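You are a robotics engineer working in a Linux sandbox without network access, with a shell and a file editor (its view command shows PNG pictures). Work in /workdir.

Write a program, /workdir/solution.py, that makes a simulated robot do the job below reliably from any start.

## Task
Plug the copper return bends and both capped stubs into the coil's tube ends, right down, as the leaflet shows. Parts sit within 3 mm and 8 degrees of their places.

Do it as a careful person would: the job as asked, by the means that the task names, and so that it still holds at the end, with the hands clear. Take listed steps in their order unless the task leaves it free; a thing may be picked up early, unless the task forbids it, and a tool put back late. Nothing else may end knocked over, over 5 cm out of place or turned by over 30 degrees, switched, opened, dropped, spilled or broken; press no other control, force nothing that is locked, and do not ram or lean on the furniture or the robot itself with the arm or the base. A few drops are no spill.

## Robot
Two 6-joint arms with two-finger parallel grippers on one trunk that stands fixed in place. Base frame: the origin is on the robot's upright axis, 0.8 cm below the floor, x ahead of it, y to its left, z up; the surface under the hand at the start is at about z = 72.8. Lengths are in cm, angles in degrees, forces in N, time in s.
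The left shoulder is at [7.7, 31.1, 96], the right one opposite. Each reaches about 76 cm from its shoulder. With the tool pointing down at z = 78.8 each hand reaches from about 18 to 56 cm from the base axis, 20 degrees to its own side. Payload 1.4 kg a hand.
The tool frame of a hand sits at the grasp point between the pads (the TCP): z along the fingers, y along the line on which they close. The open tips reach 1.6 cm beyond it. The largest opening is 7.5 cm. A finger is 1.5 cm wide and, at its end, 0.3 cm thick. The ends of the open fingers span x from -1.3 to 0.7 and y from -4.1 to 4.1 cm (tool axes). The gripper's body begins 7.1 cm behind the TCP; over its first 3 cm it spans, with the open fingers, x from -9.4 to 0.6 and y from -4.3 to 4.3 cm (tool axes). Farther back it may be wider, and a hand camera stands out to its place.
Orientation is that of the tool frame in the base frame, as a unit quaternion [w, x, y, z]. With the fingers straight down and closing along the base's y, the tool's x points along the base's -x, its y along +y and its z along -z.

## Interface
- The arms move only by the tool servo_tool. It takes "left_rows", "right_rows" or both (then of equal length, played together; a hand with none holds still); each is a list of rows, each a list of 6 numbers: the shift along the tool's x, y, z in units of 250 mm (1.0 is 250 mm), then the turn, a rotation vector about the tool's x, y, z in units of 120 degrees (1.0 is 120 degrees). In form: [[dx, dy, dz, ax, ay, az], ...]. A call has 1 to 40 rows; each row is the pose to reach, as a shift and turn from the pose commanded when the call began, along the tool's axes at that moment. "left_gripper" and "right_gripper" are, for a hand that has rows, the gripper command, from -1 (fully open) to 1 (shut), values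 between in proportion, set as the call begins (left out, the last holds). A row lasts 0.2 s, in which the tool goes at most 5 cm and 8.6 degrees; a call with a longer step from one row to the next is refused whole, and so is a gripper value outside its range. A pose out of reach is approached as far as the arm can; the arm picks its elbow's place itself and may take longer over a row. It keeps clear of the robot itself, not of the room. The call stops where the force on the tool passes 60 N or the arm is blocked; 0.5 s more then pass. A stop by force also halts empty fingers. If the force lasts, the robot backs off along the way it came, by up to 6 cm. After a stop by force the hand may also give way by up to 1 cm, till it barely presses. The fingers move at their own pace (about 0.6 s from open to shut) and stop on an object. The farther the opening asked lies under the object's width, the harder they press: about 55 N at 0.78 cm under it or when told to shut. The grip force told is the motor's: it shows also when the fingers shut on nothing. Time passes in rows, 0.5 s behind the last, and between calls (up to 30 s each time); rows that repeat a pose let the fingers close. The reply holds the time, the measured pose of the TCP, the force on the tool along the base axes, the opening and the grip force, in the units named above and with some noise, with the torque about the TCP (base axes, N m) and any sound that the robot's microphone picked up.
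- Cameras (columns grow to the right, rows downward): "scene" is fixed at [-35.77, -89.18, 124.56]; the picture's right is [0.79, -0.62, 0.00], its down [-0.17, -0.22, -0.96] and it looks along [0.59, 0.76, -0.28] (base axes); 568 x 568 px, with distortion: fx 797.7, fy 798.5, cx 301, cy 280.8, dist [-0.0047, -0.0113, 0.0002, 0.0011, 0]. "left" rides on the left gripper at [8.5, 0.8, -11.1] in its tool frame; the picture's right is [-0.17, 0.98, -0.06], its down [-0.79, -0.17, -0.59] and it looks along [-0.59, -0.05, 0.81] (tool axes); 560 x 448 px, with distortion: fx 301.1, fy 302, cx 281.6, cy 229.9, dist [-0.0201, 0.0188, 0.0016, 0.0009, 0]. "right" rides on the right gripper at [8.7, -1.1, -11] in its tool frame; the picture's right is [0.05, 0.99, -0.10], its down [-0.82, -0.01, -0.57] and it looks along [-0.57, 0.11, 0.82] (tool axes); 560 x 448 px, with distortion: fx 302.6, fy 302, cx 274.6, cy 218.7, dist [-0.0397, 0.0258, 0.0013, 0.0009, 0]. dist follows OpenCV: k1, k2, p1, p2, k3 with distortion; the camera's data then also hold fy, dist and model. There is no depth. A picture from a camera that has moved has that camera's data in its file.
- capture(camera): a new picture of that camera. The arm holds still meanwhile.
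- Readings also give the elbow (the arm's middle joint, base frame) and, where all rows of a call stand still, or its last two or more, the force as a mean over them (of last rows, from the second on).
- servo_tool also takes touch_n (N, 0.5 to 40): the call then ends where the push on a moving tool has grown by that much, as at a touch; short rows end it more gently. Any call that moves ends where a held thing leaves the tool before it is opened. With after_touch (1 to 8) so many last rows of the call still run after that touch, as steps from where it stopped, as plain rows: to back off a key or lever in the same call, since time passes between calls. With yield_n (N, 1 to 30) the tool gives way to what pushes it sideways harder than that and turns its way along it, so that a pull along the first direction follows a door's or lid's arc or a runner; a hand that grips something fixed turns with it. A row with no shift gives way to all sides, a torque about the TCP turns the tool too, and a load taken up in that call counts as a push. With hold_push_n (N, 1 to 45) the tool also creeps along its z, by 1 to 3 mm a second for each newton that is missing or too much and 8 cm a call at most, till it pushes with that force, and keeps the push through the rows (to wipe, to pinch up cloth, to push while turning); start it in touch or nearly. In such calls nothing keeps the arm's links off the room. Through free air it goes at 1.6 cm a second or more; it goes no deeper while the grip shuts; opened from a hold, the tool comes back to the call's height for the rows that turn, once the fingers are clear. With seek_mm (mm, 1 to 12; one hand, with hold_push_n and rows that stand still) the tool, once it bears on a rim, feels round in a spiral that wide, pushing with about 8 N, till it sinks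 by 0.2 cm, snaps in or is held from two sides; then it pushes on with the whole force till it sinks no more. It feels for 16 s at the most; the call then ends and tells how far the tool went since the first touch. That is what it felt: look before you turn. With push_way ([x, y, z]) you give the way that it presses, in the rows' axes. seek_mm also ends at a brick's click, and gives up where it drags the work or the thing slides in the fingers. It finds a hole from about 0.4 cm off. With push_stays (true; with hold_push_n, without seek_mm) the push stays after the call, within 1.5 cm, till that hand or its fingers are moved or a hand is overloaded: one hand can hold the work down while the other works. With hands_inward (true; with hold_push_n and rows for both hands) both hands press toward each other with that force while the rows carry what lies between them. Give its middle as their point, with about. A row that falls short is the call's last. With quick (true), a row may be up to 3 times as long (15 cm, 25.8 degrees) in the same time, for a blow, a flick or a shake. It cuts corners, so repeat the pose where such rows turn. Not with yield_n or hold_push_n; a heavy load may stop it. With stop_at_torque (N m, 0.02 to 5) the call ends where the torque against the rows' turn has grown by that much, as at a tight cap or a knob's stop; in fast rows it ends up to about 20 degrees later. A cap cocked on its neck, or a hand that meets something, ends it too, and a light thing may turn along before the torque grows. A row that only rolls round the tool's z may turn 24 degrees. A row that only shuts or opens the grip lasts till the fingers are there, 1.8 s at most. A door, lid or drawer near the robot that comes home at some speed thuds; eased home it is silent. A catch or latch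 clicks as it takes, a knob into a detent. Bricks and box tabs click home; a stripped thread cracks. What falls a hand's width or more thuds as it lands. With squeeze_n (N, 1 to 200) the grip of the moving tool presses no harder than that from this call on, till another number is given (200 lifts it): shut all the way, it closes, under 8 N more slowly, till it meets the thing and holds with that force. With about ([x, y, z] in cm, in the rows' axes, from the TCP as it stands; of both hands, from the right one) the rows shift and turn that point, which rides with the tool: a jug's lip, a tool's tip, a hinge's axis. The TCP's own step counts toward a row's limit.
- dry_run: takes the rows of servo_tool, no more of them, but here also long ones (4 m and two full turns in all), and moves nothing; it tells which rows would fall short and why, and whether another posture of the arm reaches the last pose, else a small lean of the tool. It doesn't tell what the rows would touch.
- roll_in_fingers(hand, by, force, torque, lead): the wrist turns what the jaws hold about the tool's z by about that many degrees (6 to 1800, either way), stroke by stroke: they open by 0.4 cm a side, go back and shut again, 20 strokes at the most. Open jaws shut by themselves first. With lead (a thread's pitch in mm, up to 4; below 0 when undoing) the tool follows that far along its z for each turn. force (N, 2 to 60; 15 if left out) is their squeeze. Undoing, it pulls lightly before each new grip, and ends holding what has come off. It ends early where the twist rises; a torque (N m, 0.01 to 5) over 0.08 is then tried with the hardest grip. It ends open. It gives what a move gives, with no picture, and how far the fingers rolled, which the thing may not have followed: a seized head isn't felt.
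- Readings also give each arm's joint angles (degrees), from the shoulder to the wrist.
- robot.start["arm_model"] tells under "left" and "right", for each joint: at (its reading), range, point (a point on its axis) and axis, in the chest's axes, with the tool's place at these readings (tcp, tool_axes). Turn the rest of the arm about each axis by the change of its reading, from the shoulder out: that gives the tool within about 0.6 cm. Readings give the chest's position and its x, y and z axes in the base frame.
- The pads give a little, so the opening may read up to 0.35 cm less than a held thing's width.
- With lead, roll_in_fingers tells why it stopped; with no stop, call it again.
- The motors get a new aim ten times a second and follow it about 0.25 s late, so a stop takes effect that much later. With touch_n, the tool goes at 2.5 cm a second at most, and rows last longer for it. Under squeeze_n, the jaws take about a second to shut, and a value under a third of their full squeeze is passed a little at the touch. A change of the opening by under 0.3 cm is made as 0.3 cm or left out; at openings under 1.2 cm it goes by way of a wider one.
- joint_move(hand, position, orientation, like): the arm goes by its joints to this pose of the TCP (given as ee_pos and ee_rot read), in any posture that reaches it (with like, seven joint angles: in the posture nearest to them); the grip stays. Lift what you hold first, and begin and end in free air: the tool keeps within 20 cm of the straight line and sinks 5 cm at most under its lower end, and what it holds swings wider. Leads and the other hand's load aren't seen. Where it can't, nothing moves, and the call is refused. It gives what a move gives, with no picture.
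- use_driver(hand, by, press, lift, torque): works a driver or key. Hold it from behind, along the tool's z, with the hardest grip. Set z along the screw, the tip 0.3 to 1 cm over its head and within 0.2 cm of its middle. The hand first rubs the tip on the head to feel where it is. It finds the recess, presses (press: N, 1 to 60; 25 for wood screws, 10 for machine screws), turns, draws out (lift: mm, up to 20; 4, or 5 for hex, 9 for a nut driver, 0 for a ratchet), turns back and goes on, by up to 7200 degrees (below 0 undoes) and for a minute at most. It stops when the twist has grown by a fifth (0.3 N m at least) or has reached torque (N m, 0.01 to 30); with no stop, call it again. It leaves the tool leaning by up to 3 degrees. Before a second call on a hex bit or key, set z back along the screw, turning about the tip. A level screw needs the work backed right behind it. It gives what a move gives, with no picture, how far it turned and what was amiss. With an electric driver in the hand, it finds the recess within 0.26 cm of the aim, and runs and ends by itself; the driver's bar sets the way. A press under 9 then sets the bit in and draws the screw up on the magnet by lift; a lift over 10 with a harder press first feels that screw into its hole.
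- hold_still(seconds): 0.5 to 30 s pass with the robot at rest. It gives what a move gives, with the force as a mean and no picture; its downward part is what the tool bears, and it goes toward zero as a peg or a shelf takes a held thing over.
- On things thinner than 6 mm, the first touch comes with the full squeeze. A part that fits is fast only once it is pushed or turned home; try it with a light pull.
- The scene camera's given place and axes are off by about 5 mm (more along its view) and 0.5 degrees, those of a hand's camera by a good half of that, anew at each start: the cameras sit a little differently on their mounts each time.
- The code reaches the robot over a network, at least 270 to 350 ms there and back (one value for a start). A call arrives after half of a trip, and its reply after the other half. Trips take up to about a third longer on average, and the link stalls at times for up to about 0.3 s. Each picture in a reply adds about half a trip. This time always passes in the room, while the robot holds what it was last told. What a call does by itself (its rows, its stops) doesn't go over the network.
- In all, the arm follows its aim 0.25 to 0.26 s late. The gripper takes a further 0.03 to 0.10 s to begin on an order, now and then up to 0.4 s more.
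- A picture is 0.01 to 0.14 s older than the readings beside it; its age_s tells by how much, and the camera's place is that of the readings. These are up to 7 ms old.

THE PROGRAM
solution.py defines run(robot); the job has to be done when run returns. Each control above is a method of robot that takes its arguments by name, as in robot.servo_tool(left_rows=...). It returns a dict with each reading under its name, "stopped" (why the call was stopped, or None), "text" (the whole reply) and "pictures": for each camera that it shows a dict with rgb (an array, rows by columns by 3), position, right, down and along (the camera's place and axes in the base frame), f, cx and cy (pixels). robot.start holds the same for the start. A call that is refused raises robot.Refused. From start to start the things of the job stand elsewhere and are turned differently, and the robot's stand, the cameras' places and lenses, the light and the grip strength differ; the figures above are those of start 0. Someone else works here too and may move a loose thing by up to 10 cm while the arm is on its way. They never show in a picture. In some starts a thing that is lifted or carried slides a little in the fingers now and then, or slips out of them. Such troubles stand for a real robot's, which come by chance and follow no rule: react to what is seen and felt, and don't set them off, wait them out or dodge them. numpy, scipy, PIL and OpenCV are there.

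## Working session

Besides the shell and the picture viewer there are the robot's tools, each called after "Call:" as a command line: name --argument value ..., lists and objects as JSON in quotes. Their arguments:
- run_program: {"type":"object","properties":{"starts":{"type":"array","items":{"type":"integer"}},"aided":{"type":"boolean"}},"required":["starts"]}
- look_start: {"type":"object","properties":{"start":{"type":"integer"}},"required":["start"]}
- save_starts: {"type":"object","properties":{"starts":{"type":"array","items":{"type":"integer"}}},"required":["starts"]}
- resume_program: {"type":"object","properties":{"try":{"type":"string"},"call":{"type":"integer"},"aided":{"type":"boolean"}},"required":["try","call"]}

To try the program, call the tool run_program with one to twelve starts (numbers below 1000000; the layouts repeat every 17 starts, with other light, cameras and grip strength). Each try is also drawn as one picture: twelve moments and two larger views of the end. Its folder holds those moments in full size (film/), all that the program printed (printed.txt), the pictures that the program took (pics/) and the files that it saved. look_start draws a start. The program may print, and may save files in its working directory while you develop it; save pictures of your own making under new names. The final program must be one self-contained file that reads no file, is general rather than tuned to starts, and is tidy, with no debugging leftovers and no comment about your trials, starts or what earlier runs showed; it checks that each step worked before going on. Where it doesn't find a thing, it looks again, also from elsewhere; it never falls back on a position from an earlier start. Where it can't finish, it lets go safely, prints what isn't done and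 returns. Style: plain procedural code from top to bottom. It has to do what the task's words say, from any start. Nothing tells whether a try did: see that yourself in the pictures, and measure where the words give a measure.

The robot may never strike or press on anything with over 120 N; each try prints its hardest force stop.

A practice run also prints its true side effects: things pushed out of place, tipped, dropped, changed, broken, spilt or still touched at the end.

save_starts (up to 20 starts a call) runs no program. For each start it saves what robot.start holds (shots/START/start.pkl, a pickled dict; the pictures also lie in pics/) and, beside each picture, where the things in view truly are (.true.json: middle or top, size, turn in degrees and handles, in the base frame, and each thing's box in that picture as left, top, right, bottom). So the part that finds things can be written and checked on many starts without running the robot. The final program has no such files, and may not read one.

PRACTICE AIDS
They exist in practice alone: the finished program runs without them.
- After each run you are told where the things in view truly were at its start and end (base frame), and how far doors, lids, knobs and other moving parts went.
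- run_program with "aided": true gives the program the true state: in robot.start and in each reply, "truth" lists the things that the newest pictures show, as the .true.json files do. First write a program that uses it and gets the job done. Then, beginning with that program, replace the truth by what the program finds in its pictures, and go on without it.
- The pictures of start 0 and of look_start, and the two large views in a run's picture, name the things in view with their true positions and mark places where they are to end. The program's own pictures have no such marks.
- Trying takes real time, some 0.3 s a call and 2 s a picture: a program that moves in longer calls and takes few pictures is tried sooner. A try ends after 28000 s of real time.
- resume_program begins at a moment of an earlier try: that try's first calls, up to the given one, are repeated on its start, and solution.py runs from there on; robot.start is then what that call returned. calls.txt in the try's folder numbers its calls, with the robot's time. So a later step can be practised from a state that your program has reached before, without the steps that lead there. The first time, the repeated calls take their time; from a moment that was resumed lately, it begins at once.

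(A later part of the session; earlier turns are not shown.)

```bash
cd /workdir && sed -n 1,750p solution.py | cut -c1-160 | head -c 29000
```

```text
"""Plugs the return bends and the capped stubs into the evaporator coil.

All places are kept in the coil's frame: the origin lies amid the rims of the tube ends, x points to the back row,
y to the left and z up.  Its unit is 1/3.6 of the tube pitch, about a centimetre.  Each arm learns from its own
pictures of the coil where that frame is, how large the unit is and how far its joints are off.
"""
from itertools import product

import cv2
import numpy as np
from numpy.linalg import inv, norm, solve
from scipy import ndimage
from scipy.linalg import block_diag
from scipy.optimize import linear_sum_assignment
from scipy.sparse.csgraph import dijkstra
from scipy.spatial.distance import cdist
from scipy.spatial.transform import Rotation

# ---------------------------------------------------------------- shapes and figures

PITCH, CUP_RADIUS, CUP_HEIGHT = 3.6, 0.77, 1.51
HOLES = np.array([[row * PITCH * 3 ** 0.5 / 4, (3.5 - row / 4 - i) * PITCH, 0] for row in (-1, 1) for i in range(8)])
STEPS = [("bend", (9, 10)), ("bend", (11, 12)), ("bend", (13, 14)),          # the leaflet's order: back row,
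         ("bend", (1, 2)), ("bend", (3, 4)), ("bend", (5, 6)),               # front row,
         ("bend", (7, 15)), ("blue", (8,)), ("yellow", (0,))]                # crossover, outlet stub, inlet stub
NAMES = dict(bend="return bend", blue="blue capped outlet stub", yellow="yellow capped inlet stub")
TUBE, SEAT = 0.565, 1.1                                                      # a part's radius; how deep it goes in
BRAZE, LEG, APEX = 1.26, 1.34, 3.14                                          # heights on a bend: ring, arc, arc's top
BENCH, BOARD, RACK = LEVELS = -13.4, -12.5, -11.5                            # heights of the tops
BENCH_EDGE, BRUSHES, STRIP = -17.2, 8, (-12, 1.5)                            # in x; parts are carried over the strip
BOXES = np.array([[(-3.5, -15.6, BOARD), (3.5, 15.6, -CUP_HEIGHT)],          # finned block
                  [(-3.9, -16.4, BOARD), (3.9, 16.4, -4.2)],                 # its end brackets
                  [(-4.8, -16.4, BOARD), (4.8, 16.4, BOARD + 0.6)],          # its foot
                  [(-15.1, -28.3, BENCH), (5.6, 28.3, BOARD)],               # job board
                  [(-14.0, 19.3, BOARD), (4.5, 26.8, RACK)],                 # racks
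                  [(-14.0, -26.8, BOARD), (4.5, -19.3, RACK)]])
COPPER, YELLOW, BLUE, PLAIN = range(4)
PROFILES = {                                                                 # from, to, radius, radius, colour
    "yellow": [(0, 0.95, TUBE, TUBE, COPPER), (0.95, 1.4, 0.6, 0.6, PLAIN), (1.4, 2.05, TUBE, TUBE, COPPER),
               (2.05, 2.55, TUBE, 0.9, PLAIN), (2.55, 4.95, 0.9, 0.9, COPPER), (4.95, 5.6, 0.9, 0.4, PLAIN),
               (5.6, 6.9, 0.57, 0.57, YELLOW)],
    "blue": [(0, 0.95, TUBE, TUBE, COPPER), (0.95, 1.4, 0.6, 0.6, PLAIN), (1.4, 4.35, TUBE, TUBE, COPPER),
             (4.35, 5.65, 1.15, 1.15, PLAIN), (5.65, 6.9, 0.93, 0.93, BLUE)]}
GRIP_HEIGHT = dict(bend=APEX, yellow=4.0, blue=4.5)
WIDTH = dict(bend=2 * TUBE, yellow=1.75, blue=2.2)
GAPE, LIFT, HOVER = 1.2, 2.5, 4.5                                            # spare opening; heights over rest and seat
FINGER = np.array([(0.80, 2.21, -5.40), (0.68, 0.74, -1.59), (0.65, 0.16, 1.60),       # outline, y from the pad
                   (-0.35, -0.05, 1.11), (-1.72, -0.03, -0.28), (-4.57, 0.16, -3.51)])
FINGER_BALLS = np.array([(0.4, 0.1, 1.35, 0.25), (-0.25, 0.1, 1.0, 0.22), (0.35, 0.25, 0.3, 0.3),     # x, y, z, radius
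                         (-0.9, 0.15, 0.3, 0.22), (-1.6, 0.15, -0.4, 0.25), (0.25, 0.4, -1.0, 0.4),
                         (-3.0, 0.2, -2.0, 0.35), (-1.2, 0.35, -1.7, 0.4), (0.1, 0.6, -2.5, 0.6),
                         (-4.5, 0.3, -3.8, 0.5), (-2.3, 0.7, -4.0, 0.8), (-0.1, 0.9, -4.1, 0.9),
                         (-6.5, 0.5, -5.3, 0.7), (-8.7, 0.5, -6.3, 0.9), (-0.4, 1.1, -5.8, 1.3)])
BODY_BALLS = np.array([(x, y, -9, 2.8) for x in (-7.2, -4.4, -1.6) for y in (-2.3, 2.3)] +
                      [(-4.5, 0, -13, 3.7), (-4.5, 0, -17, 4), (3.5, 0, -12.5, 1.8), (9, 0, -12, 3)])
JOINTS = [0, 1, 3, 4, 5, 6]
STIFFNESS = np.array([80, 80, 80, 10, 10, 10.0])                             # N m / rad
FRICTION = np.radians([0.3, 1.3, 1.0, 0.85, 0.8, 0.7])
TOUCH = np.radians(0.6)                                                      # a bow of the shoulder that only touches
RELUCTANCE = [900, 1e6, 150, 3, 3, 3]                                        # to use a joint for fine moves
BACKLASH = np.radians([0.3, 0.1, 0.05, 0.1, 0.17, 0.17])
# An arm's errors: the coil's place, turn and scale, five joint offsets, three sags, three shares of the backlash.
# They are fitted to pictures before any work; the place given here only points the first look straight ahead.
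USUAL_ERRORS = np.r_[50, 0, 85.5, 0, 0, 0, 1.02, np.zeros(5), 0.08, 0.05, 0.35, 0.8, 0.9, 0.8]
ERROR_WIDTHS = np.r_[30, 30, 1.5, 0.3, 0.3, 30, 0.05, 1.2, 1.2, 3, 3, 3, 0.04, 0.06, 0.3, 0.3, 0.5, 0.5]
ROW_UNITS = np.repeat([25, np.radians(120)], 3)
COIL_VIEWS = [(2, 30, 35, 27), (2, 10, 60, 25), (2, -20, 45, 26), (3, -45, 30, 22),    # y, twist, slope, distance
              (4, -75, 45, 20), (8, -95, 15, 21), (5, 65, 25, 22), (3, 95, 45, 21)]
SIDE_VIEWS = [(-10, 3, 0, 38, 0), (-10, 8, 40, 10, 0), (-10, 13, 80, 30, 50),          # x, y, twist, slope, swing
              (-6, 26, 50, 42, 55), (-4, 27, 0, 2, 0), (-7, 27, 0, 50, 0), (-6, 26, -70, 38, -60)]
WIDER_VIEWS = [(-8, 38, 0, 45, -20), (-6, 38, 30, 10, 0), (4, 34, 0, 35, 25), (6, 24, 0, 25, -35), (6, 20, 0, 8, 0),
               (-12, 18, 0, 45, -45), (-10, 0, 0, 45, -35), (-9, 5, 0, 50, 35)]
DOWN = np.diag([-1.0, 1, -1])
RANDOM = np.random.default_rng(0)


class Setback(Exception):
    """A step did not work out."""


# ---------------------------------------------------------------- poses

def unit(v):
    """Vectors scaled to length 1."""
    return v / (norm(v, axis=-1, keepdims=True) + 1e-12)


def spin(vector):
    """The matrix of a rotation vector."""
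    return cv2.Rodrigues(np.asarray(vector, float))[0]


def turn(axis, degrees):
    """The matrix of a turn about x, y or z."""
    return spin(np.eye(3)["xyz".index(axis)] * np.radians(degrees))


def frame(rotation=np.eye(3), place=(0, 0, 0)):
    """A pose as a 4 by 4 matrix."""
    pose = np.eye(4)
    pose[:3, :3], pose[:3, 3] = rotation, place
    return pose


def squared(matrix):
    """The rotation nearest to a matrix."""
    u, _, v = np.linalg.svd(matrix)
    return u @ v


def carry(pose, points):
    """Points given in a pose's own frame, as seen from outside."""
    return np.asarray(points) @ pose[:3, :3].T + pose[:3, 3]


def gap(pose, other):
    """The shift and rotation vector that lead from other to pose."""
    return np.r_[pose[:3, 3] - other[:3, 3], Rotation.from_matrix(pose[:3, :3] @ other[:3, :3].T).as_rotvec()]


def moved(pose, by):
    """The pose after a shift and, if six numbers are given, a rotation about its own origin."""
    return frame(spin(by[3:]) @ pose[:3, :3] if len(by) > 3 else pose[:3, :3], pose[:3, 3] + by[:3])


def raised(pose, height):
    """The pose, higher by so much."""
    return moved(pose, [0, 0, height])


def backed(pose, distance):
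    """The pose, drawn back along its own z."""
    return pose @ frame(place=(0, 0, -distance))


def spread(shift, degrees):
    """The covariance of a pose from its widths in place and in angle."""
    return np.diag(np.r_[np.broadcast_to(shift, 3), np.broadcast_to(np.radians(degrees), 3)] ** 2)


# ---------------------------------------------------------------- the arms' kinematics

def read_pose(reply, side):
    """The tool's pose in the base frame, as a reply tells it."""
    w, x, y, z = reply[side + "_ee_rot"]
    return frame(Rotation.from_quat([x, y, z, w]).as_matrix(), reply[side + "_ee_pos"])


def camera_pose(picture):
    """The camera's pose in the base frame, as a picture tells it."""
    return frame(squared(np.c_[picture["right"], picture["down"], picture["along"]]), picture["position"])


def make_arm(robot, side):
    """An arm's record: its build, its camera's mount, its state and what it has learned of its errors."""
    start = robot.start
    model = start["arm_model"][side]
    chest = frame(squared(np.array(start["chest axes"]).T), start["chest position"])
    at = np.radians(model["at"])[JOINTS]
    tool = chest @ frame(squared(np.array(model["tool_axes"]).T), model["tcp"])
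    picture = start["pictures"].get(side) or robot.capture(camera=side)["pictures"][side]
    mount = inv(tool) @ camera_pose(picture)
    friction = np.array([FRICTION, FRICTION])
    return dict(robot=robot, side=side, sign=1 if side == "left" else -1, at=at, tool=tool,
                points=carry(chest, np.array(model["point"])[JOINTS]), range=np.radians(model["range"])[JOINTS],
                axes=unit(np.array(model["axis"])[JOINTS] @ chest[:3, :3].T),
                told_mount=mount, mount=mount, fingers_seen=False, friction=friction, stiction=1.4 * friction,
                command=at, adrift=False, joints=at, play=np.zeros(6), opening=start[side + "_opening"], held=None,
                sightings=[], errors=USUAL_ERRORS.copy(), fix=np.zeros(6), fence=BRUSHES)


def forward(arm, joints):
    """The tool's pose in the base frame, its Jacobian and a point of each joint."""
    rotation, shift = np.eye(3), np.zeros(3)
    axes, points = np.empty((6, 3)), np.empty((6, 3))
    for i, change in enumerate(joints - arm["at"]):
        axes[i], points[i] = rotation @ arm["axes"][i], rotation @ arm["points"][i] + shift
        rotation = rotation @ spin(arm["axes"][i] * change)
        shift = points[i] - rotation @ arm["points"][i]
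    pose = frame(rotation, shift) @ arm["tool"]
    lever = pose[:3, 3] - points
    swing = axes[:, [1, 2, 0]] * lever[:, [2, 0, 1]] - axes[:, [2, 0, 1]] * lever[:, [1, 2, 0]]
    return pose, np.vstack([swing.T, axes.T]), points


def link_angles(arm, joints, play, errors):
    """Where the links truly stand: the readings with their offsets, the sag under weight and the gears' play."""
    pose, jacobian, points = forward(arm, joints)
    centres = np.array([(points[1] + points[2]) / 2, (points[2] + points[3]) / 2, carry(pose, [-4.5, 0, -13])])
    outward = np.array([jacobian[4, 1], -jacobian[3, 1], 0])
    weights = np.array([0.13, 0.09, 0.14])
    torque = np.array([weights[i:] @ ((centres[i:] - points[i + 1]) @ outward) for i in range(3)])
    slack = BACKLASH * play * np.r_[errors[15], 1, 1, 1, errors[16:18]]
    return joints + np.radians(np.r_[0, errors[7:12]] + np.r_[0, errors[12:15] * torque, 0, 0]) + slack


def to_coil(errors, pose):
    """A pose in the base frame, put into the coil's frame."""
    pose = inv(frame(spin(np.radians(errors[3:6])), errors[:3])) @ pose
    return frame(pose[:3, :3], pose[:3, 3] / errors[6])


def to_base(errors, pose):
    """A pose in the coil's frame, put into the base frame."""
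    return frame(spin(np.radians(errors[3:6])), errors[:3]) @ frame(pose[:3, :3], pose[:3, 3] * errors[6])


def tool_at(arm, joints, play=0.0):
    """The tool's true pose at these readings of the joints."""
    return to_coil(arm["errors"], forward(arm, link_angles(arm, joints, play, arm["errors"]))[0])


def tool_pose(arm):
    """The tool's pose now, corrected by the last picture."""
    return moved(tool_at(arm, arm["joints"], arm["play"]), arm["fix"])


def coil_jacobian(arm, joints):
    """How the tool shifts and turns with each joint, in the coil's frame."""
    errors = arm["errors"]
    jacobian, back = forward(arm, link_angles(arm, joints, 0.0, errors))[1], spin(-np.radians(errors[3:6]))
    return np.vstack([back @ jacobian[:3] / errors[6], back @ jacobian[3:]])


def camera_mount(arm):
    """The camera's pose on the tool, in the coil's unit."""
    return frame(arm["mount"][:3, :3], arm["mount"][:3, 3] / arm["errors"][6])


def inverse(arm, pose, joints=None):
    """Joint angles for a pose in the base frame, limits aside; None if there are none."""
    if joints is None:
        wrist = carry(pose, [-4.5, 0, -16.5]) - arm["points"][0]
        if norm(wrist) > 63:
            return None
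        joints = np.r_[np.arctan2(wrist[1], wrist[0]) * arm["axes"][0, 2], np.radians([35, 75, 40, 90, 0])]
        rest, jacobian, _ = forward(arm, joints)
        joints[5] = gap(pose, rest)[3:] @ jacobian[3:, 5]
    weight = np.array([1, 1, 1, 20, 20, 20.0])
    for _ in range(14):
        now, jacobian, _ = forward(arm, joints)
        miss = gap(pose, now) * weight
        if norm(miss) < 2e-3:
            return joints
        jacobian = jacobian * weight[:, None]
        step = solve(jacobian.T @ jacobian + 0.05 * np.eye(6), jacobian.T @ miss)
        joints = joints + step * min(1, 0.6 / np.abs(step).max())
    return None


def leeway(arm, joints):
    """Degrees to the nearest joint limit or to a stretched elbow."""
    return np.degrees(min((joints - arm["range"][:, 0]).min(), (arm["range"][:, 1] - joints).min(),
                          joints[2] - 0.3, 1.35 - abs(joints[4] - np.pi / 2)))


def reach(arm, pose, near=None, margin=5.0):
    """The readings at which the tool truly has this pose in the coil's frame; None if out of reach."""
    links = inverse(arm, to_base(arm["errors"], pose), near)
    if links is None:
        return None
    joints = 2 * links - link_angles(arm, links, 0.0, arm["errors"])
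    return joints if leeway(arm, joints) > margin else None


def note_joints(arm, joints):
    """Keeps new joint angles; the gears' play follows them and the last picture's correction fades."""
    change = joints - arm["joints"]
    arm["play"] = np.clip(arm["play"] - change / BACKLASH, -1, 1)
    arm["fix"] = arm["fix"] * np.exp(-(norm(change) / 0.5) ** 2)
    arm["joints"] = joints


def note_reply(arm, reply):
    """Keeps a reply's readings; the told pose sharpens the rounded joint angles."""
    joints = np.radians(reply[arm["side"] + "_joint angles"])[JOINTS]
    pose, jacobian, _ = forward(arm, joints)
    weight = np.array([100, 100, 100, 900, 900, 900.0])
    jacobian, miss = jacobian * weight[:, None], gap(read_pose(reply, arm["side"]), pose) * weight
    note_joints(arm, joints + solve(jacobian.T @ jacobian + 1200 ** 2 * np.eye(6), jacobian.T @ miss))
    arm["opening"] = reply[arm["side"] + "_opening"]


def pose_doubt(arm):
    """Covariance of the tool's pose as reckoned from the joints."""
    jacobian = coil_jacobian(arm, arm["joints"]) * np.radians([0.14, 0.08, 0.08, 0.15, 0.2, 0.2])
    return jacobian @ jacobian.T + spread(0.06, 0.15)


def calibrate(arm):
    """Fits the coil's place and size and the joints' errors to all sightings of the coil."""
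    def misses(errors):
        rows = []
        for seen in arm["sightings"]:
            pose = forward(arm, link_angles(arm, seen["joints"], seen["play"], errors))[0] @ arm["mount"]
            rows.append(seen["weight"] @ gap(seen["tool"], to_coil(errors, pose) @ inv(seen["mount"])))
        return np.array(rows)

    errors = arm["errors"]
    for round_ in range(4):
        miss = misses(errors)
        slope = np.array([(misses(errors + 1e-4 * e) - miss).ravel() / 1e-4 for e in np.eye(len(errors))]).T
        trust = np.repeat(1 / (1 + (miss ** 2).mean(1) / 6 * (round_ > 1)), 6)
        errors = errors - solve(slope.T @ (slope * trust[:, None]) + np.diag(ERROR_WIDTHS ** -2.0),
                                slope.T @ (trust * miss.ravel()) + (errors - USUAL_ERRORS) / ERROR_WIDTHS ** 2)
    arm["errors"], arm["fix"] = errors, np.zeros(6)
    return np.sqrt((misses(errors) ** 2).mean(1))


# ---------------------------------------------------------------- models of the copper parts

def ring(centre, axis, radius, count):
    """Points on a circle and their outward directions."""
    across = unit(np.cross(axis, [1, 0, 0]))
    angles = np.arange(count)[:, None] * 2 * np.pi / count
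    outward = np.cos(angles) * across + np.sin(angles) * np.cross(axis, across)
    return centre + radius * outward, outward


def make_shape(pieces, legs=()):
    """A shape from round pieces (one end, other end, their radii, colour, which of the ends show a rim).

    A silver braze ring sits on each leg, given by its y.
    """
    hulls, sides, rims, balls = [], [], [], []
    for a, b, radius_a, radius_b, colour, ends in pieces:
        a, b = np.array(a, float), np.array(b, float)
        axis, count = unit(b - a), max(1, round(norm(b - a) / 0.3))
        hulls.append(np.vstack([ring(a, axis, radius_a, 12)[0], ring(b, axis, radius_b, 12)[0]]))
        for t in (np.arange(count) + 0.5) / count:
            balls.append(np.r_[a + t * (b - a), radius_a + t * (radius_b - radius_a), colour])
            if colour != PLAIN:
                sides.append(np.r_[balls[-1][:4], axis, colour])
        for end in ends:
            points, outward = ring((a, b)[end], axis, (radius_a, radius_b)[end], 16)
            rims.append(np.c_[points, outward, np.cross(axis, outward), np.full(16, colour)])
    braze = np.reshape([np.hstack(ring(np.array([0, y, BRAZE]), [0, 0, 1], 0.6, 24)) for y in legs], (-1, 6))
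    return dict(hulls=np.array(hulls), colours=np.array([piece[4] for piece in pieces]), sides=np.array(sides),
                rims=np.vstack(rims), balls=np.array(balls), braze=braze)


def bend_shape():
    """A return bend, standing on the origin with its legs along y."""
    arc = [(0, PITCH / 2 * np.cos(a), LEG + PITCH / 2 * np.sin(a)) for a in np.linspace(0, np.pi, 21)]
    pieces = [(a, b, TUBE, TUBE, COPPER, ()) for a, b in zip(arc, arc[1:])]
    for y in (-PITCH / 2, PITCH / 2):
        pieces += [((0, y, 0), (0, y, 0.9), TUBE, TUBE, COPPER, (0,)), ((0, y, 0.9), (0, y, LEG), 0.6, 0.6, PLAIN, ())]
    return make_shape(pieces, (-PITCH / 2, PITCH / 2))


def stub_shape(kind):
    """A capped stub, standing on the origin."""
    return make_shape([((0, 0, a), (0, 0, b), ra, rb, colour, (0,) if a == 0 else (1,) * (colour in (YELLOW, BLUE)))
                       for a, b, ra, rb, colour in PROFILES[kind]], (0,))


SHAPES = dict(bend=bend_shape(), yellow=stub_shape("yellow"), blue=stub_shape("blue"),
              cups=make_shape([(h - [0, 0, CUP_HEIGHT], h, CUP_RADIUS, CUP_RADIUS, COPPER, (0, 1)) for h in HOLES]))
CUPS = dict(kind="cups", pose=np.eye(4))


def outline(shape, eye):
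    """Points that may lie on the silhouette, each with its outward and its running direction and its colour."""
    sides = shape["sides"]
    centre, radius, axis = sides[:, :3], sides[:, 3:4], sides[:, 4:7]
    sight = eye - centre
    across = sight - axis * (sight * axis).sum(1, keepdims=True)
    lean = np.minimum(1, radius / norm(across, axis=1, keepdims=True))
    found = [shape["rims"]]
    for sign in (-1, 1):
        outward = lean * unit(across) + sign * np.sqrt(1 - lean ** 2) * np.cross(axis, unit(across))
        found.append(np.c_[centre + radius * outward, outward, axis, sides[:, 7]][lean[:, 0] < 0.7])
    return np.vstack(found)


# ---------------------------------------------------------------- pictures

def project(view, camera, points):
    """The pixels at which a camera in this pose sees the points."""
    local = (points - camera[:3, 3]) @ camera[:3, :3]
    depth = np.maximum(local[..., 2], 0.5)
    x, y = local[..., 0] / depth, local[..., 1] / depth
    fx, fy, cx, cy, k1, k2, p1, p2 = view["lens"]
    r2 = np.minimum(x * x + y * y, 2.5)
    gain, xy = 1 + k1 * r2 + k2 * r2 * r2, np.clip(x * y, -1.3, 1.3)
    return np.stack([fx * (x * gain + 2 * p1 * xy + p2 * (r2 + 2 * np.minimum(x * x, r2))) + cx,
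                     fy * (y * gain + 2 * p2 * xy + p1 * (r2 + 2 * np.minimum(y * y, r2))) + cy], -1)


def sample(image, pixels):
    """The image's values at any array of pixel places; 0 outside of it."""
    flat = np.asarray(pixels, np.float32).reshape(-1, 2)
    grid = np.vstack([flat, np.zeros((-len(flat) % 512 + 512, 2), np.float32)]).reshape(-1, 512, 2)
    values = cv2.remap(image, np.clip(grid, -9, 9999), None, cv2.INTER_LINEAR)
    return values.reshape((-1,) + image.shape[2:])[:len(flat)].reshape(pixels.shape[:-1] + image.shape[2:])


def paint(mask, hulls, value=1.0):
    """Fills the convex hull of each set of pixels."""
    for pixels in hulls:
        cv2.fillConvexPoly(mask, cv2.convexHull(np.int32(np.clip(pixels, -3000, 3000) * 8)), value, shift=3)
    return mask


def finger(opening, sign):
    """One finger's outline in the tool's frame."""
    return (FINGER + [0, opening / 2, 0]) * [1, sign, 1]


def hand_mask(arm, view):
    """Where the arm's own hand shows in a picture."""
    half = view["opening"] / 2 + 2.6
    solids = [np.array([(x, y, z) for x in (0.8, -9.4) for y in (-half, half) for z in (-5.4, -13)])]
    for sign in (-1, 1):
        points = finger(view["opening"], sign)
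        solids += [points[1:5], np.vstack([points[[0, 1, 4, 5]], [(-9.4, sign * view["opening"] / 2, -6.3)]])]
    return paint(np.zeros(view["rgb"].shape[:2], np.float32), [project(view, arm["mount"], s) for s in solids])


def develop(arm, view):
    """Balances the colours on the grey fingers and works out how coppery, yellow and blue each pixel is."""
    hand = hand_mask(arm, view)
    view["hand"] = cv2.dilate(hand, np.ones((3, 3) if arm["fingers_seen"] else (21, 21), np.uint8))
    image = view["rgb"].astype(np.float32)
    grey = cv2.blur(image, (5, 5))[cv2.erode(hand, np.ones((21, 21), np.uint8)) > 0] + 1
    image /= np.float32(np.median(grey / grey[:, 1:2], 0))
    view["light"] = cv2.GaussianBlur(128 * (image / 128) ** 2.2, (0, 0), 0.6)
    red, green, blue = np.moveaxis(np.log(cv2.GaussianBlur(image, (0, 0), 0.8) + 8), -1, 0)
    warm = np.clip((green - blue + 0.04) / 0.1, 0, 1)
    yellow = green - blue - 1.5 * np.abs(red - green - 0.1) - 0.25
    glaring = (view["rgb"][..., :2].min(2) > 243) * np.minimum(green - blue, 1 - view["rgb"][..., 2] / np.float32(255))
    view["tones"] = np.dstack([np.clip(red - green, 0.05, 0.65) * warm / 0.5,
                               np.clip(np.maximum(yellow, 2 * glaring - 0.15), 0, 0.6) / 0.5,
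                               np.clip(blue - green - 0.15, 0, 0.5) / 0.4])
    view["red"] = green - blue < 0.33 * (red - green)


def without_red(view):
    """A picture in which red paint hardly counts as copper."""
    tones = view["tones"].copy()
    tones[ndimage.binary_opening(view["red"], np.ones((3, 3))), COPPER] *= 0.3
    return dict(view, tones=tones)


def snap(arm):
    """Takes a picture with the arm's camera."""
    picture = arm["robot"].capture(camera=arm["side"])["pictures"][arm["side"]]
    joints = inverse(arm, camera_pose(picture) @ inv(arm["told_mount"]), arm["joints"])
    if joints is not None:
        note_joints(arm, joints)
    lens = np.r_[picture["f"], picture.get("fy", picture["f"]), picture["cx"], picture["cy"],
                 picture.get("dist", np.zeros(4))[:4]]
    view = dict(rgb=np.asarray(picture["rgb"]), lens=lens, opening=arm["opening"], joints=arm["joints"],
                play=arm["play"], camera=tool_pose(arm) @ camera_mount(arm), slack=0)
    develop(arm, view)
    return view


def with_partner(arm, view):
    """A picture's mask of the hand, with the other hand's fingers added."""
    other, mask = arm["partner"], view["hand"].copy()
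    corners = np.vstack([FINGER * [1, 0, 1], FINGER * [1, 0, 1] + np.outer(0.6 - 0.22 * FINGER[:, 2], [0, 1, 0])])
    for sign in (-1, 1):
        points = carry(tool_pose(other), (corners + [0, other["opening"] / 2, 0]) * [1, sign, 1])
        if ((points - view["camera"][:3, 3]) @ view["camera"][:3, 2]).min() > 2:
            paint(mask, [project(view, view["camera"], points)])
    return mask


def hidden(eye, points):
    """Which points the coil, the board or a rack hides from the eye."""
    ray = points - eye
    ray = np.where(np.abs(ray) < 1e-6, 1e-6, ray)
    result = np.zeros(points.shape[:-1], bool)
    for low, high in np.vstack([BOXES, [[(-2.3, -14.3, -2), (2.3, 14.3, 0.15)]]]):
        a, b = (low - eye) / ray, (high - [0, 0, 0.15] - eye) / ray
        enter, leave = np.minimum(a, b).max(-1), np.maximum(a, b).min(-1)
        result |= (enter < leave) & (enter < 1) & (leave > 0)
    return result


def cover(view, things):
    """A mask of things in a picture.  The tube ends are drawn a little paler, as they never hide a braze ring."""
    mask = np.zeros_like(view["hand"])
    for thing in things:
        camera = inv(thing["pose"]) @ view["camera"]
        hulls = SHAPES[thing["kind"]]["hulls"]
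        hulls = hulls[((hulls - camera[:3, 3]) @ camera[:3, 2]).min(1) > 2]
        paint(mask, project(view, camera, hulls), 0.8 if thing is CUPS else 1.0)
    return mask


def summit(values, index):
    """Climbs each row of values from index to its peak: the peak's place and its height (0 at the row's end)."""
    rows, last = np.arange(len(index)), values.shape[1] - 2
    for _ in range(2):
        index = np.clip(index, 1, last)
        index = index - 1 + np.argmax([values[rows, index + d] for d in (-1, 0, 1)], 0)
    inside = (index >= 1) & (index <= last)
    index = np.clip(index, 1, last)
    a, b, c = (values[rows, index + d] for d in (-1, 0, 1))
    return index + np.clip(0.5 * (a - c) / (a - 2 * b + c - 1e-6), -1, 1), b * inside


def silhouette(view, kind, camera, others):
    """The visible silhouette: points of the shape, their pixels, outward directions in the picture and colours."""
    edge = outline(SHAPES[kind], camera[:3, 3])
    edge = edge[~hidden(view["camera"][:3, 3], carry(view["camera"] @ inv(camera), edge[:, :3])) | (kind == "cups")]
    points = edge[:, :3]
    pixels = project(view, camera, points)
    normal = unit(project(view, camera, points + 0.01 * edge[:, 6:9]) - pixels)[:, ::-1] * [1, -1]
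    normal *= np.sign(((project(view, camera, points + 0.01 * edge[:, 3:6]) - pixels) * normal).sum(1))[:, None]
    free = 1 - np.maximum(view["hand"], others)
    outside = free * (1 - cover(dict(view, camera=camera), [dict(kind=kind, pose=np.eye(4))]))
    good = (sample(outside, pixels + 1.8 * normal) > 0.6) & (sample(outside, pixels + 3.5 * normal) > 0.9)
    good &= sample(1 - view["hand"], pixels - 2.5 * normal) > 0.9
    good &= (points - camera[:3, 3]) @ camera[:3, 2] > 4
    return points[good], pixels[good], normal[good], edge[good, 9].astype(int)


def braze_rings(view, kind, camera, others):
    """The visible points of the braze rings, their pixels and the directions across the rings in the picture."""
    shape, eye = SHAPES[kind], camera[:3, 3]
    points, outward = shape["braze"][:, :3], shape["braze"][:, 3:]
    sight, pixels = unit(eye - points), project(view, camera, points)
    good = ((sight * outward).sum(1) > 0.3) & (sample(1 - np.maximum(view["hand"], others), pixels) > 0.15)
    good &= ~hidden(view["camera"][:3, 3], carry(view["camera"] @ inv(camera), points) + [0, 0, 0.3])
    for distance in np.arange(1, 5, 0.5):
        good &= (cdist(points + distance * sight, shape["balls"][:, :3]) > shape["balls"][:, 3] + 0.15).all(1)
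    normal = unit(project(view, camera, points + 0.01 * np.cross(outward, [0, 0, 1])) - pixels)[:, ::-1] * [1, -1]
    return points[good], pixels[good], normal[good]


def find_rings(view, pixels, normal, width):
    """How far along each normal a pale line crosses the copper, and how clearly."""
    line = pixels[:, None] + np.arange(-width - 3.5, width + 3.51, 0.5)[:, None] * normal[:, None]
    light = sample(view["light"], line)
    grey = np.log((light[..., 2] + 0.1 * light[..., 0] + 1) / (light[..., 0] + 1))
    pale = (grey[:, 7:-7] - np.maximum(grey[:, :-14], grey[:, 14:]) - 0.06) / 0.3
    place, height = summit(pale, pale.argmax(1))
    return np.c_[place / 2 - width, np.clip(height, 0, 1), np.full(len(line), np.nan)]


def find_edges(view, pixels, normal, colour, width):
    """How far along each normal the part's colour ends, how clearly, and how much it changes at the pixel itself."""
    steps = np.arange(-width - 3, width + 3.01, 0.5)
    line, aside = pixels[:, None] + steps[:, None] * normal[:, None], (normal[:, ::-1] * [1, -1])[:, None]
    light = sum(sample(view["light"], line + k * aside) for k in (-1, 0, 1)) / 3
    tone = ndimage.uniform_filter1d(sample(view["tones"], line)[np.arange(len(line)), :, colour], 5, axis=1)
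    contrast = np.clip((tone[:, 2:-10] - tone[:, 10:-2] - 0.04) / 0.35, 0, 1)
    change = light[:, 7:-5] - light[:, 5:-7]
    tint = (change * np.array([(-1, 0.5, 0.5), (-0.5, -0.5, 1), (0.7, 0.3, -1)])[colour][:, None]).sum(-1)
    strength = np.sqrt(0.3 * change.mean(-1) ** 2 + np.maximum(tint, 0) ** 2)
    place, height = summit(strength, (np.sqrt(strength) * contrast).argmax(1))
    clear = contrast[np.arange(len(line)), np.int32(place + 0.5)] * np.clip(height / 3, 0, 1)
    return np.c_[place / 2 - width, clear, contrast[:, 2 * width]]


def fit(views, kind, cameras, doubt, others, widths, slack=0.01):
    """Lays a shape's silhouette on its edges; each picture may be off by some slack in pixels.

    came
```

```bash
cd /workdir && grep -v '^ *say(' src/c_motion.py; grep -v '^ *say(' src/d_survey.py
```

```text
# ---------------------------------------------------------------- keeping clear

def placed_balls(pose, balls):
    """Balls (x, y, z, radius) of a body that has this pose."""
    return np.c_[carry(pose, balls[:, :3]), balls[:, 3]]


def hand_balls(opening):
    """Balls that fill the hand, in the tool's frame."""
    fingers = FINGER_BALLS + [0, opening / 2, 0, 0]
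    return np.vstack([fingers, fingers * [1, -1, 1, 1], BODY_BALLS])


def link_balls(arm, joints):
    """Balls that fill the arm from its foot to the wrist."""
    points, errors = forward(arm, joints)[2], arm["errors"]
    points = np.vstack([points[:1], np.linspace(*points[1:3], 6)[:-1], np.linspace(*points[2:4], 5), points[4:]])
    return np.c_[(points - errors[:3]) @ spin(np.radians(errors[3:6])) / errors[6], np.full(len(points), 4.5)]


def shoulder(arm):
    """The place of the arm's foot."""
    return link_balls(arm, arm["joints"])[0, :3]


def thing_balls(things):
    """Balls that fill the things."""
    balls = [placed_balls(thing["pose"], SHAPES[thing["kind"]]["balls"][::2]) for thing in things]
    return np.vstack([np.zeros((0, 4)), *balls])


def held_pose(arm):
    """The pose of the held part."""
    return tool_pose(arm) @ arm["held"]["pose"]


def load_balls(arm):
    """The hand with what it holds, in the tool's frame."""
    return np.vstack([hand_balls(arm["opening"])] + ([thing_balls([arm["held"]])] if arm["held"] else []))


def all_but(job, part=None):
    """All loose and seated parts but this one."""
    return [thing for thing in job["loose"] + job["seated"] if thing is not part]


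def open_seats(job):
    """The seats still to be filled, in the leaflet's order."""
    return [seat for seat in job["seats"] if not any(seat is taken for taken in job["seated"])]


def on_coil(part):
    """Whether a loose part lies up on the tube ends."""
    return part["pose"][2, 3] > -4


def arm_balls(arm, joints):
    """Balls that fill the whole arm and its load."""
    return np.vstack([placed_balls(tool_at(arm, joints), load_balls(arm)), link_balls(arm, joints)])


def padded(balls):
    """The room that one arm leaves round the other."""
    return balls * [1, 1, 1, 1.45] + [0, 0, 0, 1.3]


def obstacles(job, arm):
    """Balls that fill the tube ends, the parts and the other arm."""
    other = arm["partner"]
    return np.vstack([thing_balls([CUPS] + all_but(job)), padded(arm_balls(other, other["joints"]))])


def free_space(arm, balls, others):
    """Each ball's distance from the bench, the coil, the leaflet, the tools behind, the robot's stand and others."""
    points, (x, y, z) = balls[:, :3], balls[:, :3].T
    outside = np.maximum(BOXES[:, 0] - points[:, None], points[:, None] - BOXES[:, 1])
    base = carry(to_base(arm["errors"], np.eye(4)), points * arm["errors"][6])
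    return np.min([(norm(np.maximum(outside, 0), axis=2) + np.minimum(outside.max(2), 0)).min(1), z - BENCH,
                   np.max([(5.7 + 0.5 * (z - BENCH) - x) * 0.89, y - 10, -36 - y, z - BENCH - 27], 0),
                   np.maximum(arm["fence"] - x, z - BENCH - 4), np.max([2.5 - x, y + 36, z - BENCH - 3.5], 0),
                   np.minimum(np.maximum(base[:, 0] - 15, base[:, 2] - 90), base[:, 0] - 5),
                   (cdist(points, others[:, :3]) - others[:, 3]).min(1)], 0) - balls[:, 3]


def link_room(arm, joints, hand, others):
    """How far the forearm is from all things, and the hand's balls from the upper arm."""
    links = link_balls(arm, joints)
    return min(free_space(arm, links[7:], others).min(), (cdist(links[:5, :3], hand[:, :3]) - hand[:, 3]).min() - 4.5)


def clearance(arm, joints, others):
    """How far the arm and its load are from all things."""
    hand = placed_balls(tool_at(arm, joints), load_balls(arm))
    return min(free_space(arm, hand, others).min(), link_room(arm, joints, hand, others))


def astray(arm, place):
    """How far forward or back a carried part is from the strip of the bench where the hands could take it up again."""
    return place[0] - np.clip(place[0], *STRIP) if arm["held"] else 0


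def sweep(arm, start, goal, step):
    """Evenly spaced joint angles after start up to goal; no part of the hand goes much over step between two."""
    poses = [forward(arm, joints)[0] for joints in np.linspace(start, goal, 7)]
    longest = 6 * max(max(norm(d[:3]), 24 * norm(d[3:])) for d in map(gap, poses[1:], poses))
    return list(np.linspace(start, goal, int(longest / step) + 2)[1:])


def passable(arm, start, goal, others, leash):
    """Whether the way between two postures keeps clear; near its ends it may be as tight as they are."""
    ends = [(tool_at(arm, q)[:3, 3], clearance(arm, q, others) - 0.3) for q in (start, goal)]
    leash += max(abs(astray(arm, end)) for end, _ in ends)
    for joints in sweep(arm, start, goal, 1.8)[:-1]:
        place = tool_at(arm, joints)[:3, 3]
        needed = min([2.0] + [room + 0.08 * norm(place - end) for end, room in ends])
        if abs(astray(arm, place)) > leash or clearance(arm, joints, others) < needed:
            return False
    return True


def way_points(arm, start, goal, leash):
    """Postures worth trying on the way: above both ends, and scattered between them."""
    poses = []
    for share in RANDOM.uniform(-0.1, 1.1, 60):
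        joints = start + share * (goal - start) + RANDOM.normal([0, -0.25, -0.1, 0.1, 0, 0], 0.3) * RANDOM.random()
        poses.append((tool_at(arm, joints), joints))
    for joints, height, pull in product((start, goal), (4, 9, 14, 18, 23), (0, 4, 9, -4)):
        pose = tool_at(arm, joints)
        poses.append((moved(pose, unit((shoulder(arm) - pose[:3, 3]) * [1, 1, 0]) * pull + [0, 0, height]), joints))
    found = []
    for pose, joints in poses:
        off = astray(arm, pose[:3, 3])
        found.append(reach(arm, moved(pose, [np.clip(off, -leash / 2, leash / 2) - off, 0, 0]), joints))
    return [joints for joints in found if joints is not None]


def route(arm, goal, others, leash=1.0):
    """The shortest chain of postures found that leads clear of everything to the goal; None if there is none.

    A carried part is kept low, and strays by more than the leash only where there is no other way.
    """
    stops = [arm["joints"], goal]
    if passable(arm, *stops, others, leash):
        return stops
    stops += [joints for joints in way_points(arm, *stops, leash) if clearance(arm, joints, others) > 2.3]
    places = np.array(stops) * [5, 5, 4, 2, 2, 1]
    heights = np.array([max(0, tool_at(arm, joints)[2, 3] - 7.5) if arm["held"] else 0 for joints in stops])
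    lengths, tried = cdist(places, places) + 0.5 + 0.12 * (heights + heights[:, None]), set()
    while len(tried) < 400:
        chain, onward = [0], dijkstra(lengths, indices=1, return_predecessors=True)[1]
        if onward[0] < 0:
            break
        while chain[-1] != 1:
            chain.append(onward[chain[-1]])
        for a, b in set(zip(chain, chain[1:])) - tried:
            tried.add((a, b))
            if not passable(arm, stops[a], stops[b], others, leash):
                lengths[a, b] = lengths[b, a] = 0
                break
        else:
            return [stops[i] for i in chain]
    return route(arm, goal, others, 4 * leash) if leash < 10 else None


# ---------------------------------------------------------------- moving

def send(arm, commands, opening=None):
    """Sends joint commands as rows; gives why the call ended early, if it did."""
    side, origin = arm["side"], inv(forward(arm, arm["command"])[0])
    order = {side + "_rows": [(gap(origin @ forward(arm, c)[0], np.eye(4)) / ROW_UNITS).tolist() for c in commands]}
    if opening is not None:
        order[side + "_gripper"] = float(np.clip(1 - opening / 3.75, -1, 1))
    try:
        reply = arm["robot"].servo_tool(quick=True, **order)
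    except arm["robot"].Refused as refusal:
        raise Setback(f"a move was refused: {refusal}")
    arm["command"] = commands[-1]
    note_reply(arm, reply)
    note_reply(arm["partner"], reply)
    return reply["stopped"] or ("out of reach" if "out of reach" in reply["text"] else None)


def anchor(arm):
    """Makes the commanded poses of both arms known again by joint moves to where the tools are."""
    for each in (arm["partner"], arm):
        joints, pose = each["joints"], forward(each, each["joints"])[0]
        try:
            note_reply(each, arm["robot"].joint_move(
                hand=each["side"], position=pose[:3, 3].tolist(), like=np.degrees(np.insert(joints, 2, 0)).tolist(),
                orientation=np.roll(Rotation.from_matrix(pose[:3, :3]).as_quat(), 1).tolist()))
            each["command"], each["adrift"] = joints, False
        except arm["robot"].Refused:
            each["adrift"] = True


def play(arm, commands, opening=None):
    """Plays joint commands and sees that they ran and that a held part is still there."""
    trouble = send(arm, sweep(arm, arm["command"], commands[0], 9) + commands[1:], opening)
    if trouble:
        arm["command"], arm["partner"]["command"] = arm["joints"], arm["partner"]["joints"]
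        anchor(arm)
    if arm["held"] and arm["opening"] < 0.45:
        arm["held"] = None
        raise Setback("the part slipped out of the fingers")
    return not trouble


def ahead(arm, path):
    """Commands for a path, each of them ahead by what the joints' friction holds back."""
    commands, last, way = [], arm["joints"], np.zeros(6)
    for joints in path:
        going = np.abs(joints - last) > np.radians(0.12)
        way, last = np.where(going, np.sign(joints - last), way), np.where(going, joints, last)
        commands.append(joints + way * np.where(way > 0, *arm["friction"]))
    return commands


def follow(arm, path, opening=None, rest=2):
    """Leads the joints along a path and learns their friction from it; tells whether the tool arrived."""
    commands, before = ahead(arm, path + path[-1:] * rest), arm["joints"]
    if not all(play(arm, commands[first:first + 36], opening) for first in range(0, len(commands), 36)):
        return False
    miss = gap(forward(arm, path[-1])[0], forward(arm, arm["joints"])[0])
    if norm(miss[:3]) > 2.8 or norm(miss[3:]) > 0.15:
        anchor(arm)
        relax(arm)
        return False
    way = np.sign(commands[-1] - path[-1])
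    lag = np.clip((arm["command"] - arm["joints"]) * way, 0.4 * FRICTION, 1.8 * FRICTION)
    telling = np.array([way > 0, way < 0]) & ((arm["joints"] - before) * way > np.radians(0.8))
    arm["friction"] += 0.4 * (rest == 2) * telling * (lag - arm["friction"])
    return True


def travel(arm, goal, others, opening=None):
    """Goes to a posture round all obstacles."""
    if opening is not None and abs(opening - arm["opening"]) > 0.3:
        play(arm, [arm["command"]] * 3, opening)
    for _ in range(2):
        chain = None if goal is None else route(arm, goal, others)
        if chain is None:
            raise Setback("there is no clear way")
        path = []
        for a, b in zip(chain, chain[1:]):
            stretch = sweep(arm, a, b, 3.0)
            path += [(a + stretch[0]) / 2] + stretch[:-1] + [b - (b - a) / len(stretch) / 3, b]
        arrived = follow(arm, path, rest=3)
        if arm["adrift"]:
            anchor(arm)
        if arrived:
            return
    raise Setback("the arm was held up")


def line(arm, pose, step):
    """Joint angles along the straight way to a pose, as far as the arm reaches."""
    start, path, way = tool_at(arm, arm["joints"]), [arm["joints"]], gap(pose, tool_pose(arm))
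    for share in np.linspace(0, 1, int(max(norm(way[:3]), 15 * norm(way[3:])) / step) + 2)[1:]:
        joints = reach(arm, moved(start, share * way), path[-1], min(1.5, leeway(arm, path[0]) - 0.3))
        if joints is None:
            break
        path.append(joints)
    return path[1:] or path


def glide(arm, pose, opening=None):
    """Takes the tool straight to a pose close by."""
    if not follow(arm, line(arm, pose, 0.6), opening):
        raise Setback("the arm was held up")


def point_jacobian(arm, point):
    """How a point given in the tool's frame shifts, and how the tool turns, with each joint."""
    jacobian = coil_jacobian(arm, arm["joints"])
    jacobian[:3] += np.cross(jacobian[3:].T, tool_pose(arm)[:3, :3] @ point).T
    return jacobian


def trim(arm, rider, goal, weight, enough, flicks):
    """Brings a frame that rides on the tool to its goal by flicks of the joints that overcome friction by a hair."""
    for _ in range(flicks):
        jacobian = point_jacobian(arm, rider[:3, 3])
        slope, miss = weight @ jacobian, weight @ gap(goal, tool_pose(arm) @ rider)
        damping = np.diag(RELUCTANCE) + 0.02 * np.outer(jacobian[2], jacobian[2])
        change = solve(slope.T @ slope + damping, slope.T @ miss)
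        change = np.clip(change, -0.04, 0.04) * (norm(slope, axis=0) * np.abs(change) > enough / 2.5)
        if norm(slope @ change) < enough:
            return
        calm, way, far = arm["joints"], np.sign(change), np.abs(change) > np.radians(0.7)
        last = calm + far * (change + way * np.where(way > 0, *arm["friction"]))
        flick = np.where(far, last, calm + 2.6 * change + way * np.where(way > 0, *arm["stiction"]))
        play(arm, [calm, flick] + [last] * (1 + far.any()))
        short = np.clip(2 * (calm + change - arm["joints"]) * way, -0.005, 0.005) * ~far
        arm["stiction"] = np.clip(arm["stiction"] + short * [way > 0, way < 0], 0.6 * FRICTION, 2.8 * FRICTION)


def bow(arm, angle, rows=1):
    """Lowers the tool by the shoulder alone; what it meets on the way is only touched."""
    shares = [*np.linspace(0, 1, rows + 1)[1:], 1]
    play(arm, [arm["joints"] + np.eye(6)[1] * (share * angle + arm["friction"][0, 1]) for share in shares])


def wind_up(arm, force):
    """How far the soft joints have to be wound up to give the held part a force."""
    return force @ point_jacobian(arm, carry(arm["held"]["pose"], [0, 0, APEX]))[:3] / 100 / STIFFNESS


def push(arm, force):
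    """Presses the held part straight down and eases off again."""
    joints, wound = line(arm, raised(tool_pose(arm), -0.2), 1)[-1], wind_up(arm, [0, 0, -force])
    rising = list(np.linspace(0, 1, 2 + force // 7)[1:])
    play(arm, [joints + share * wound for share in rising + [1] * 4 + rising[::-1] + [1 / force]])
    relax(arm)


def pull(arm, start):
    """Draws the held part out of its holes in short steps; where it cocks and stalls, it is pressed upright again."""
    top, height, force = carry(arm["held"]["pose"], [0, 0, APEX]), -1, 1.5
    for _ in range(16):
        x, y, z = carry(tool_pose(arm), top) - carry(start, top)
        stalled, force, height = z < height + 0.15, force + 0.8 * (z < height + 0.08), z
        if height > SEAT:
            return
        command = ahead(arm, line(arm, moved(tool_pose(arm), [-x, -y, 0.4]), 1))[-1]
        righting = np.clip([-x, -y], -0.3, 0.3) * (5 if stalled else 1)
        play(arm, [command + wind_up(arm, [*righting, force])] * 2)


def relax(arm):
    """Takes the strain off the joints."""
    play(arm, [(arm["joints"] + arm["command"]) / 2, arm["joints"]])


# ---------------------------------------------------------------- looking round

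def park(job, arm):
    """Takes the hand aside, high over its own end of the bench."""
    goal = inverse(arm, frame(turn("z", 25 * arm["sign"]) @ turn("y", -10) @ DOWN, (30, 46 * arm["sign"], 100)))
    if norm(goal - arm["joints"]) > 0.2:
        travel(arm, goal, obstacles(job, arm))


def make_room(job, arm):
    """Parks the other arm; where this one hems it in, this one goes first."""
    try:
        park(job, arm["partner"])
    except Setback:
        park(job, arm)
        park(job, arm["partner"])


def look_at(job, arm, aim, twist, slope, distance, swing=0, coming=()):
    """A picture of a place, taken as nearly as can be with the given twist, slope off the vertical and distance.

    The arm keeps clear of the other arm and of the postures that are coming for it.  None if there is no such view.
    """
    other, opened, away = arm["partner"], dict(arm, opening=7.5), aim - shoulder(arm)
    screen = np.vstack([arm_balls(other, joints) for joints in (other["joints"], *coming)])
    others, screen = np.vstack([obstacles(job, arm), padded(screen)]), screen[norm(screen[:, :3] - aim, axis=1) > 3.5]
    heading = np.degrees(np.arctan2(away[1], away[0])) + swing
    changes = product(range(-32, 33, 8), (0, -25, 25, -50, 50), (0, -15, 15, -30, 30), (0, 3, 6, 10))
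    for more, twisted, swung, farther in sorted(changes, key=lambda c: np.abs(c) @ [1, 0.4, 0.8, 2.5]):
        line_of_sight = turn("z", heading + swung) @ turn("y", -min(slope + more, 80))
        rotation = line_of_sight @ turn("z", twist + twisted) @ DOWN @ turn("y", 22)
        eye = aim + line_of_sight[:, 2] * (distance + farther)
        if (cdist(np.linspace(aim, eye, 30), screen[:, :3]) < screen[:, 3] + 0.6).any():
            continue
        joints = reach(arm, frame(rotation, eye - rotation @ arm["mount"][:3, 3]), margin=7.0)
        if joints is not None and clearance(opened, joints, others) > 2.5 and not hidden(eye, np.array([aim]))[0]:
            travel(arm, joints, others)
            if arm["opening"] < 7.2 and not arm["held"]:
                play(arm, [arm["command"]] * 3, 7.5)
            return snap(arm)
    return None


def learn(arm, seen):
    """Adds a sighting of the coil to the arm's calibration and drops any that disagrees with the rest."""
    arm["sightings"].append(seen)
    misses = calibrate(arm)
    if misses.max() > 4:
        del arm["sightings"][misses.argmax()]
        calibrate(arm)
    if not arm["partner"]["sightings"]:
        arm["partner"]["errors"][:7] = arm["errors"][:7]


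def find_coil(job, arm, view):
    """Finds the coil in a picture although the arm's errors are not well known yet, and learns from it."""
    guess, sure = search_coil(view), len(arm["sightings"]) >= 3
    found = [sight_coil(arm, view, job["seated"])] if sure else []
    if guess is not None:
        offset = view["camera"] @ inv(guess)
        whole = sample(1 - view["hand"], project(view, guess, HOLES[[0, 15]] * 1.22)).min() > 0.5
        if not whole and not arm["sightings"]:      # the pattern may be a pitch off, so it only serves to aim better
            arm["errors"][:2] = to_base(arm["errors"], offset)[:2, 3]
            return False
        if sure or not whole:
            steps = np.vstack([HOLES - HOLES[3], HOLES - HOLES[11]])
            guess = moved(guess, steps[norm(steps - offset[:3, 3], axis=1).argmin()])
        found.append(sight_coil(arm, view, job["seated"], guess))
    if any(found):
        learn(arm, max(filter(None, found), key=lambda seen: seen["share"]))
    return any(found)


def measure_arm(job, arm):
    """Looks at the coil from several sides to learn where it is and how the arm and its camera are off."""
    arm["sightings"] = []
    for x, y in ((0, 3), (0, 4), (0, 15), (0, 2), (8, 5), (0, 6), (-6, -10), (0, 0)):
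        views = [look_at(job, arm, (x, y * arm["sign"], 1), 20 * arm["sign"], 44 + x, 33)]
        if views[0] and find_coil(job, arm, views[0]):
            break
    else:
        raise Setback("the coil was not found")
    for y, twist, slope, distance in COIL_VIEWS:
        view = look_at(job, arm, (0, y * arm["sign"], 0.1), twist * arm["sign"], slope, distance)
        if view:
            find_coil(job, arm, view)
            views.append(view)
    if len(arm["sightings"]) < 5:
        raise Setback("the coil was not seen well enough")
    sight_fingers(arm, views)
    calibrate(arm)


def track_coil(job, arm, view):
    """Finds the coil in the newest picture; if it has been shifted, both arms' calibrations move along with it."""
    things = job["seated"] + [dict(other["held"], pose=held_pose(other)) for other in job["arms"] if other["held"]]
    view["hand"], guess = with_partner(arm, view), slide_to_coil(view, job["seated"])
    slid, seen = sight_coil(arm, dict(view), things, guess), sight_coil(arm, dict(view), things)
    if slid and (not seen or slid["share"] > seen["share"] + 0.03):
        seen = slid
    if not seen:
        return False
    view["camera"], reckoned = seen["tool"] @ seen["mount"], tool_at(arm, view["joints"], view["play"])
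    x, y, _, _, _, yaw = gap(seen["tool"] @ inv(reckoned), np.eye(4))
    if norm([x, y, 15 * yaw]) > 0.45:
        for each in job["arms"]:
            for sighting in each["sightings"]:
                sighting["tool"] = frame(turn("z", np.degrees(yaw)), (x, y, 0)) @ sighting["tool"]
            if each["sightings"]:
                calibrate(each)
    return True


def coil_views(job, arm):
    """Pictures of the coil.  An arm that has not been measured, or no longer finds the coil, is measured first."""
    make_room(job, arm)
    for measured in (len(arm["sightings"]) >= 5, False):
        if not measured:
            measure_arm(job, arm)
        looks = (look_at(job, arm, (0, y * arm["sign"], 1), 0, 55, 28, swing * arm["sign"])
                 for y, swing in ((6, -10), (3, 25)))
        views = [view for view in looks if view and track_coil(job, arm, view)]
        if views:
            return views
    raise Setback("the coil was not found")


def scan(job, arm, looks):
    """Pictures of places on the arm's own side; the coil, where it shows, refines the arm's calibration."""
    make_room(job, arm)
    views, sign = [], arm["sign"]
    for x, y, twist, slope, swing in looks + RANDOM.normal(0, [0.5, 0.5, 4, 2, 4], np.shape(looks)):
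        view = look_at(job, arm, (x, y * sign, -11), twist * sign, slope, 27, swing * sign)
        seen = view and sight_coil(arm, view, job["seated"])
        if seen and seen["count"] > 120:
            learn(arm, seen)
        views += [view] if view else []
    for view in views:
        view["camera"] = tool_at(arm, view["joints"], view["play"]) @ camera_mount(arm)
    return views
```

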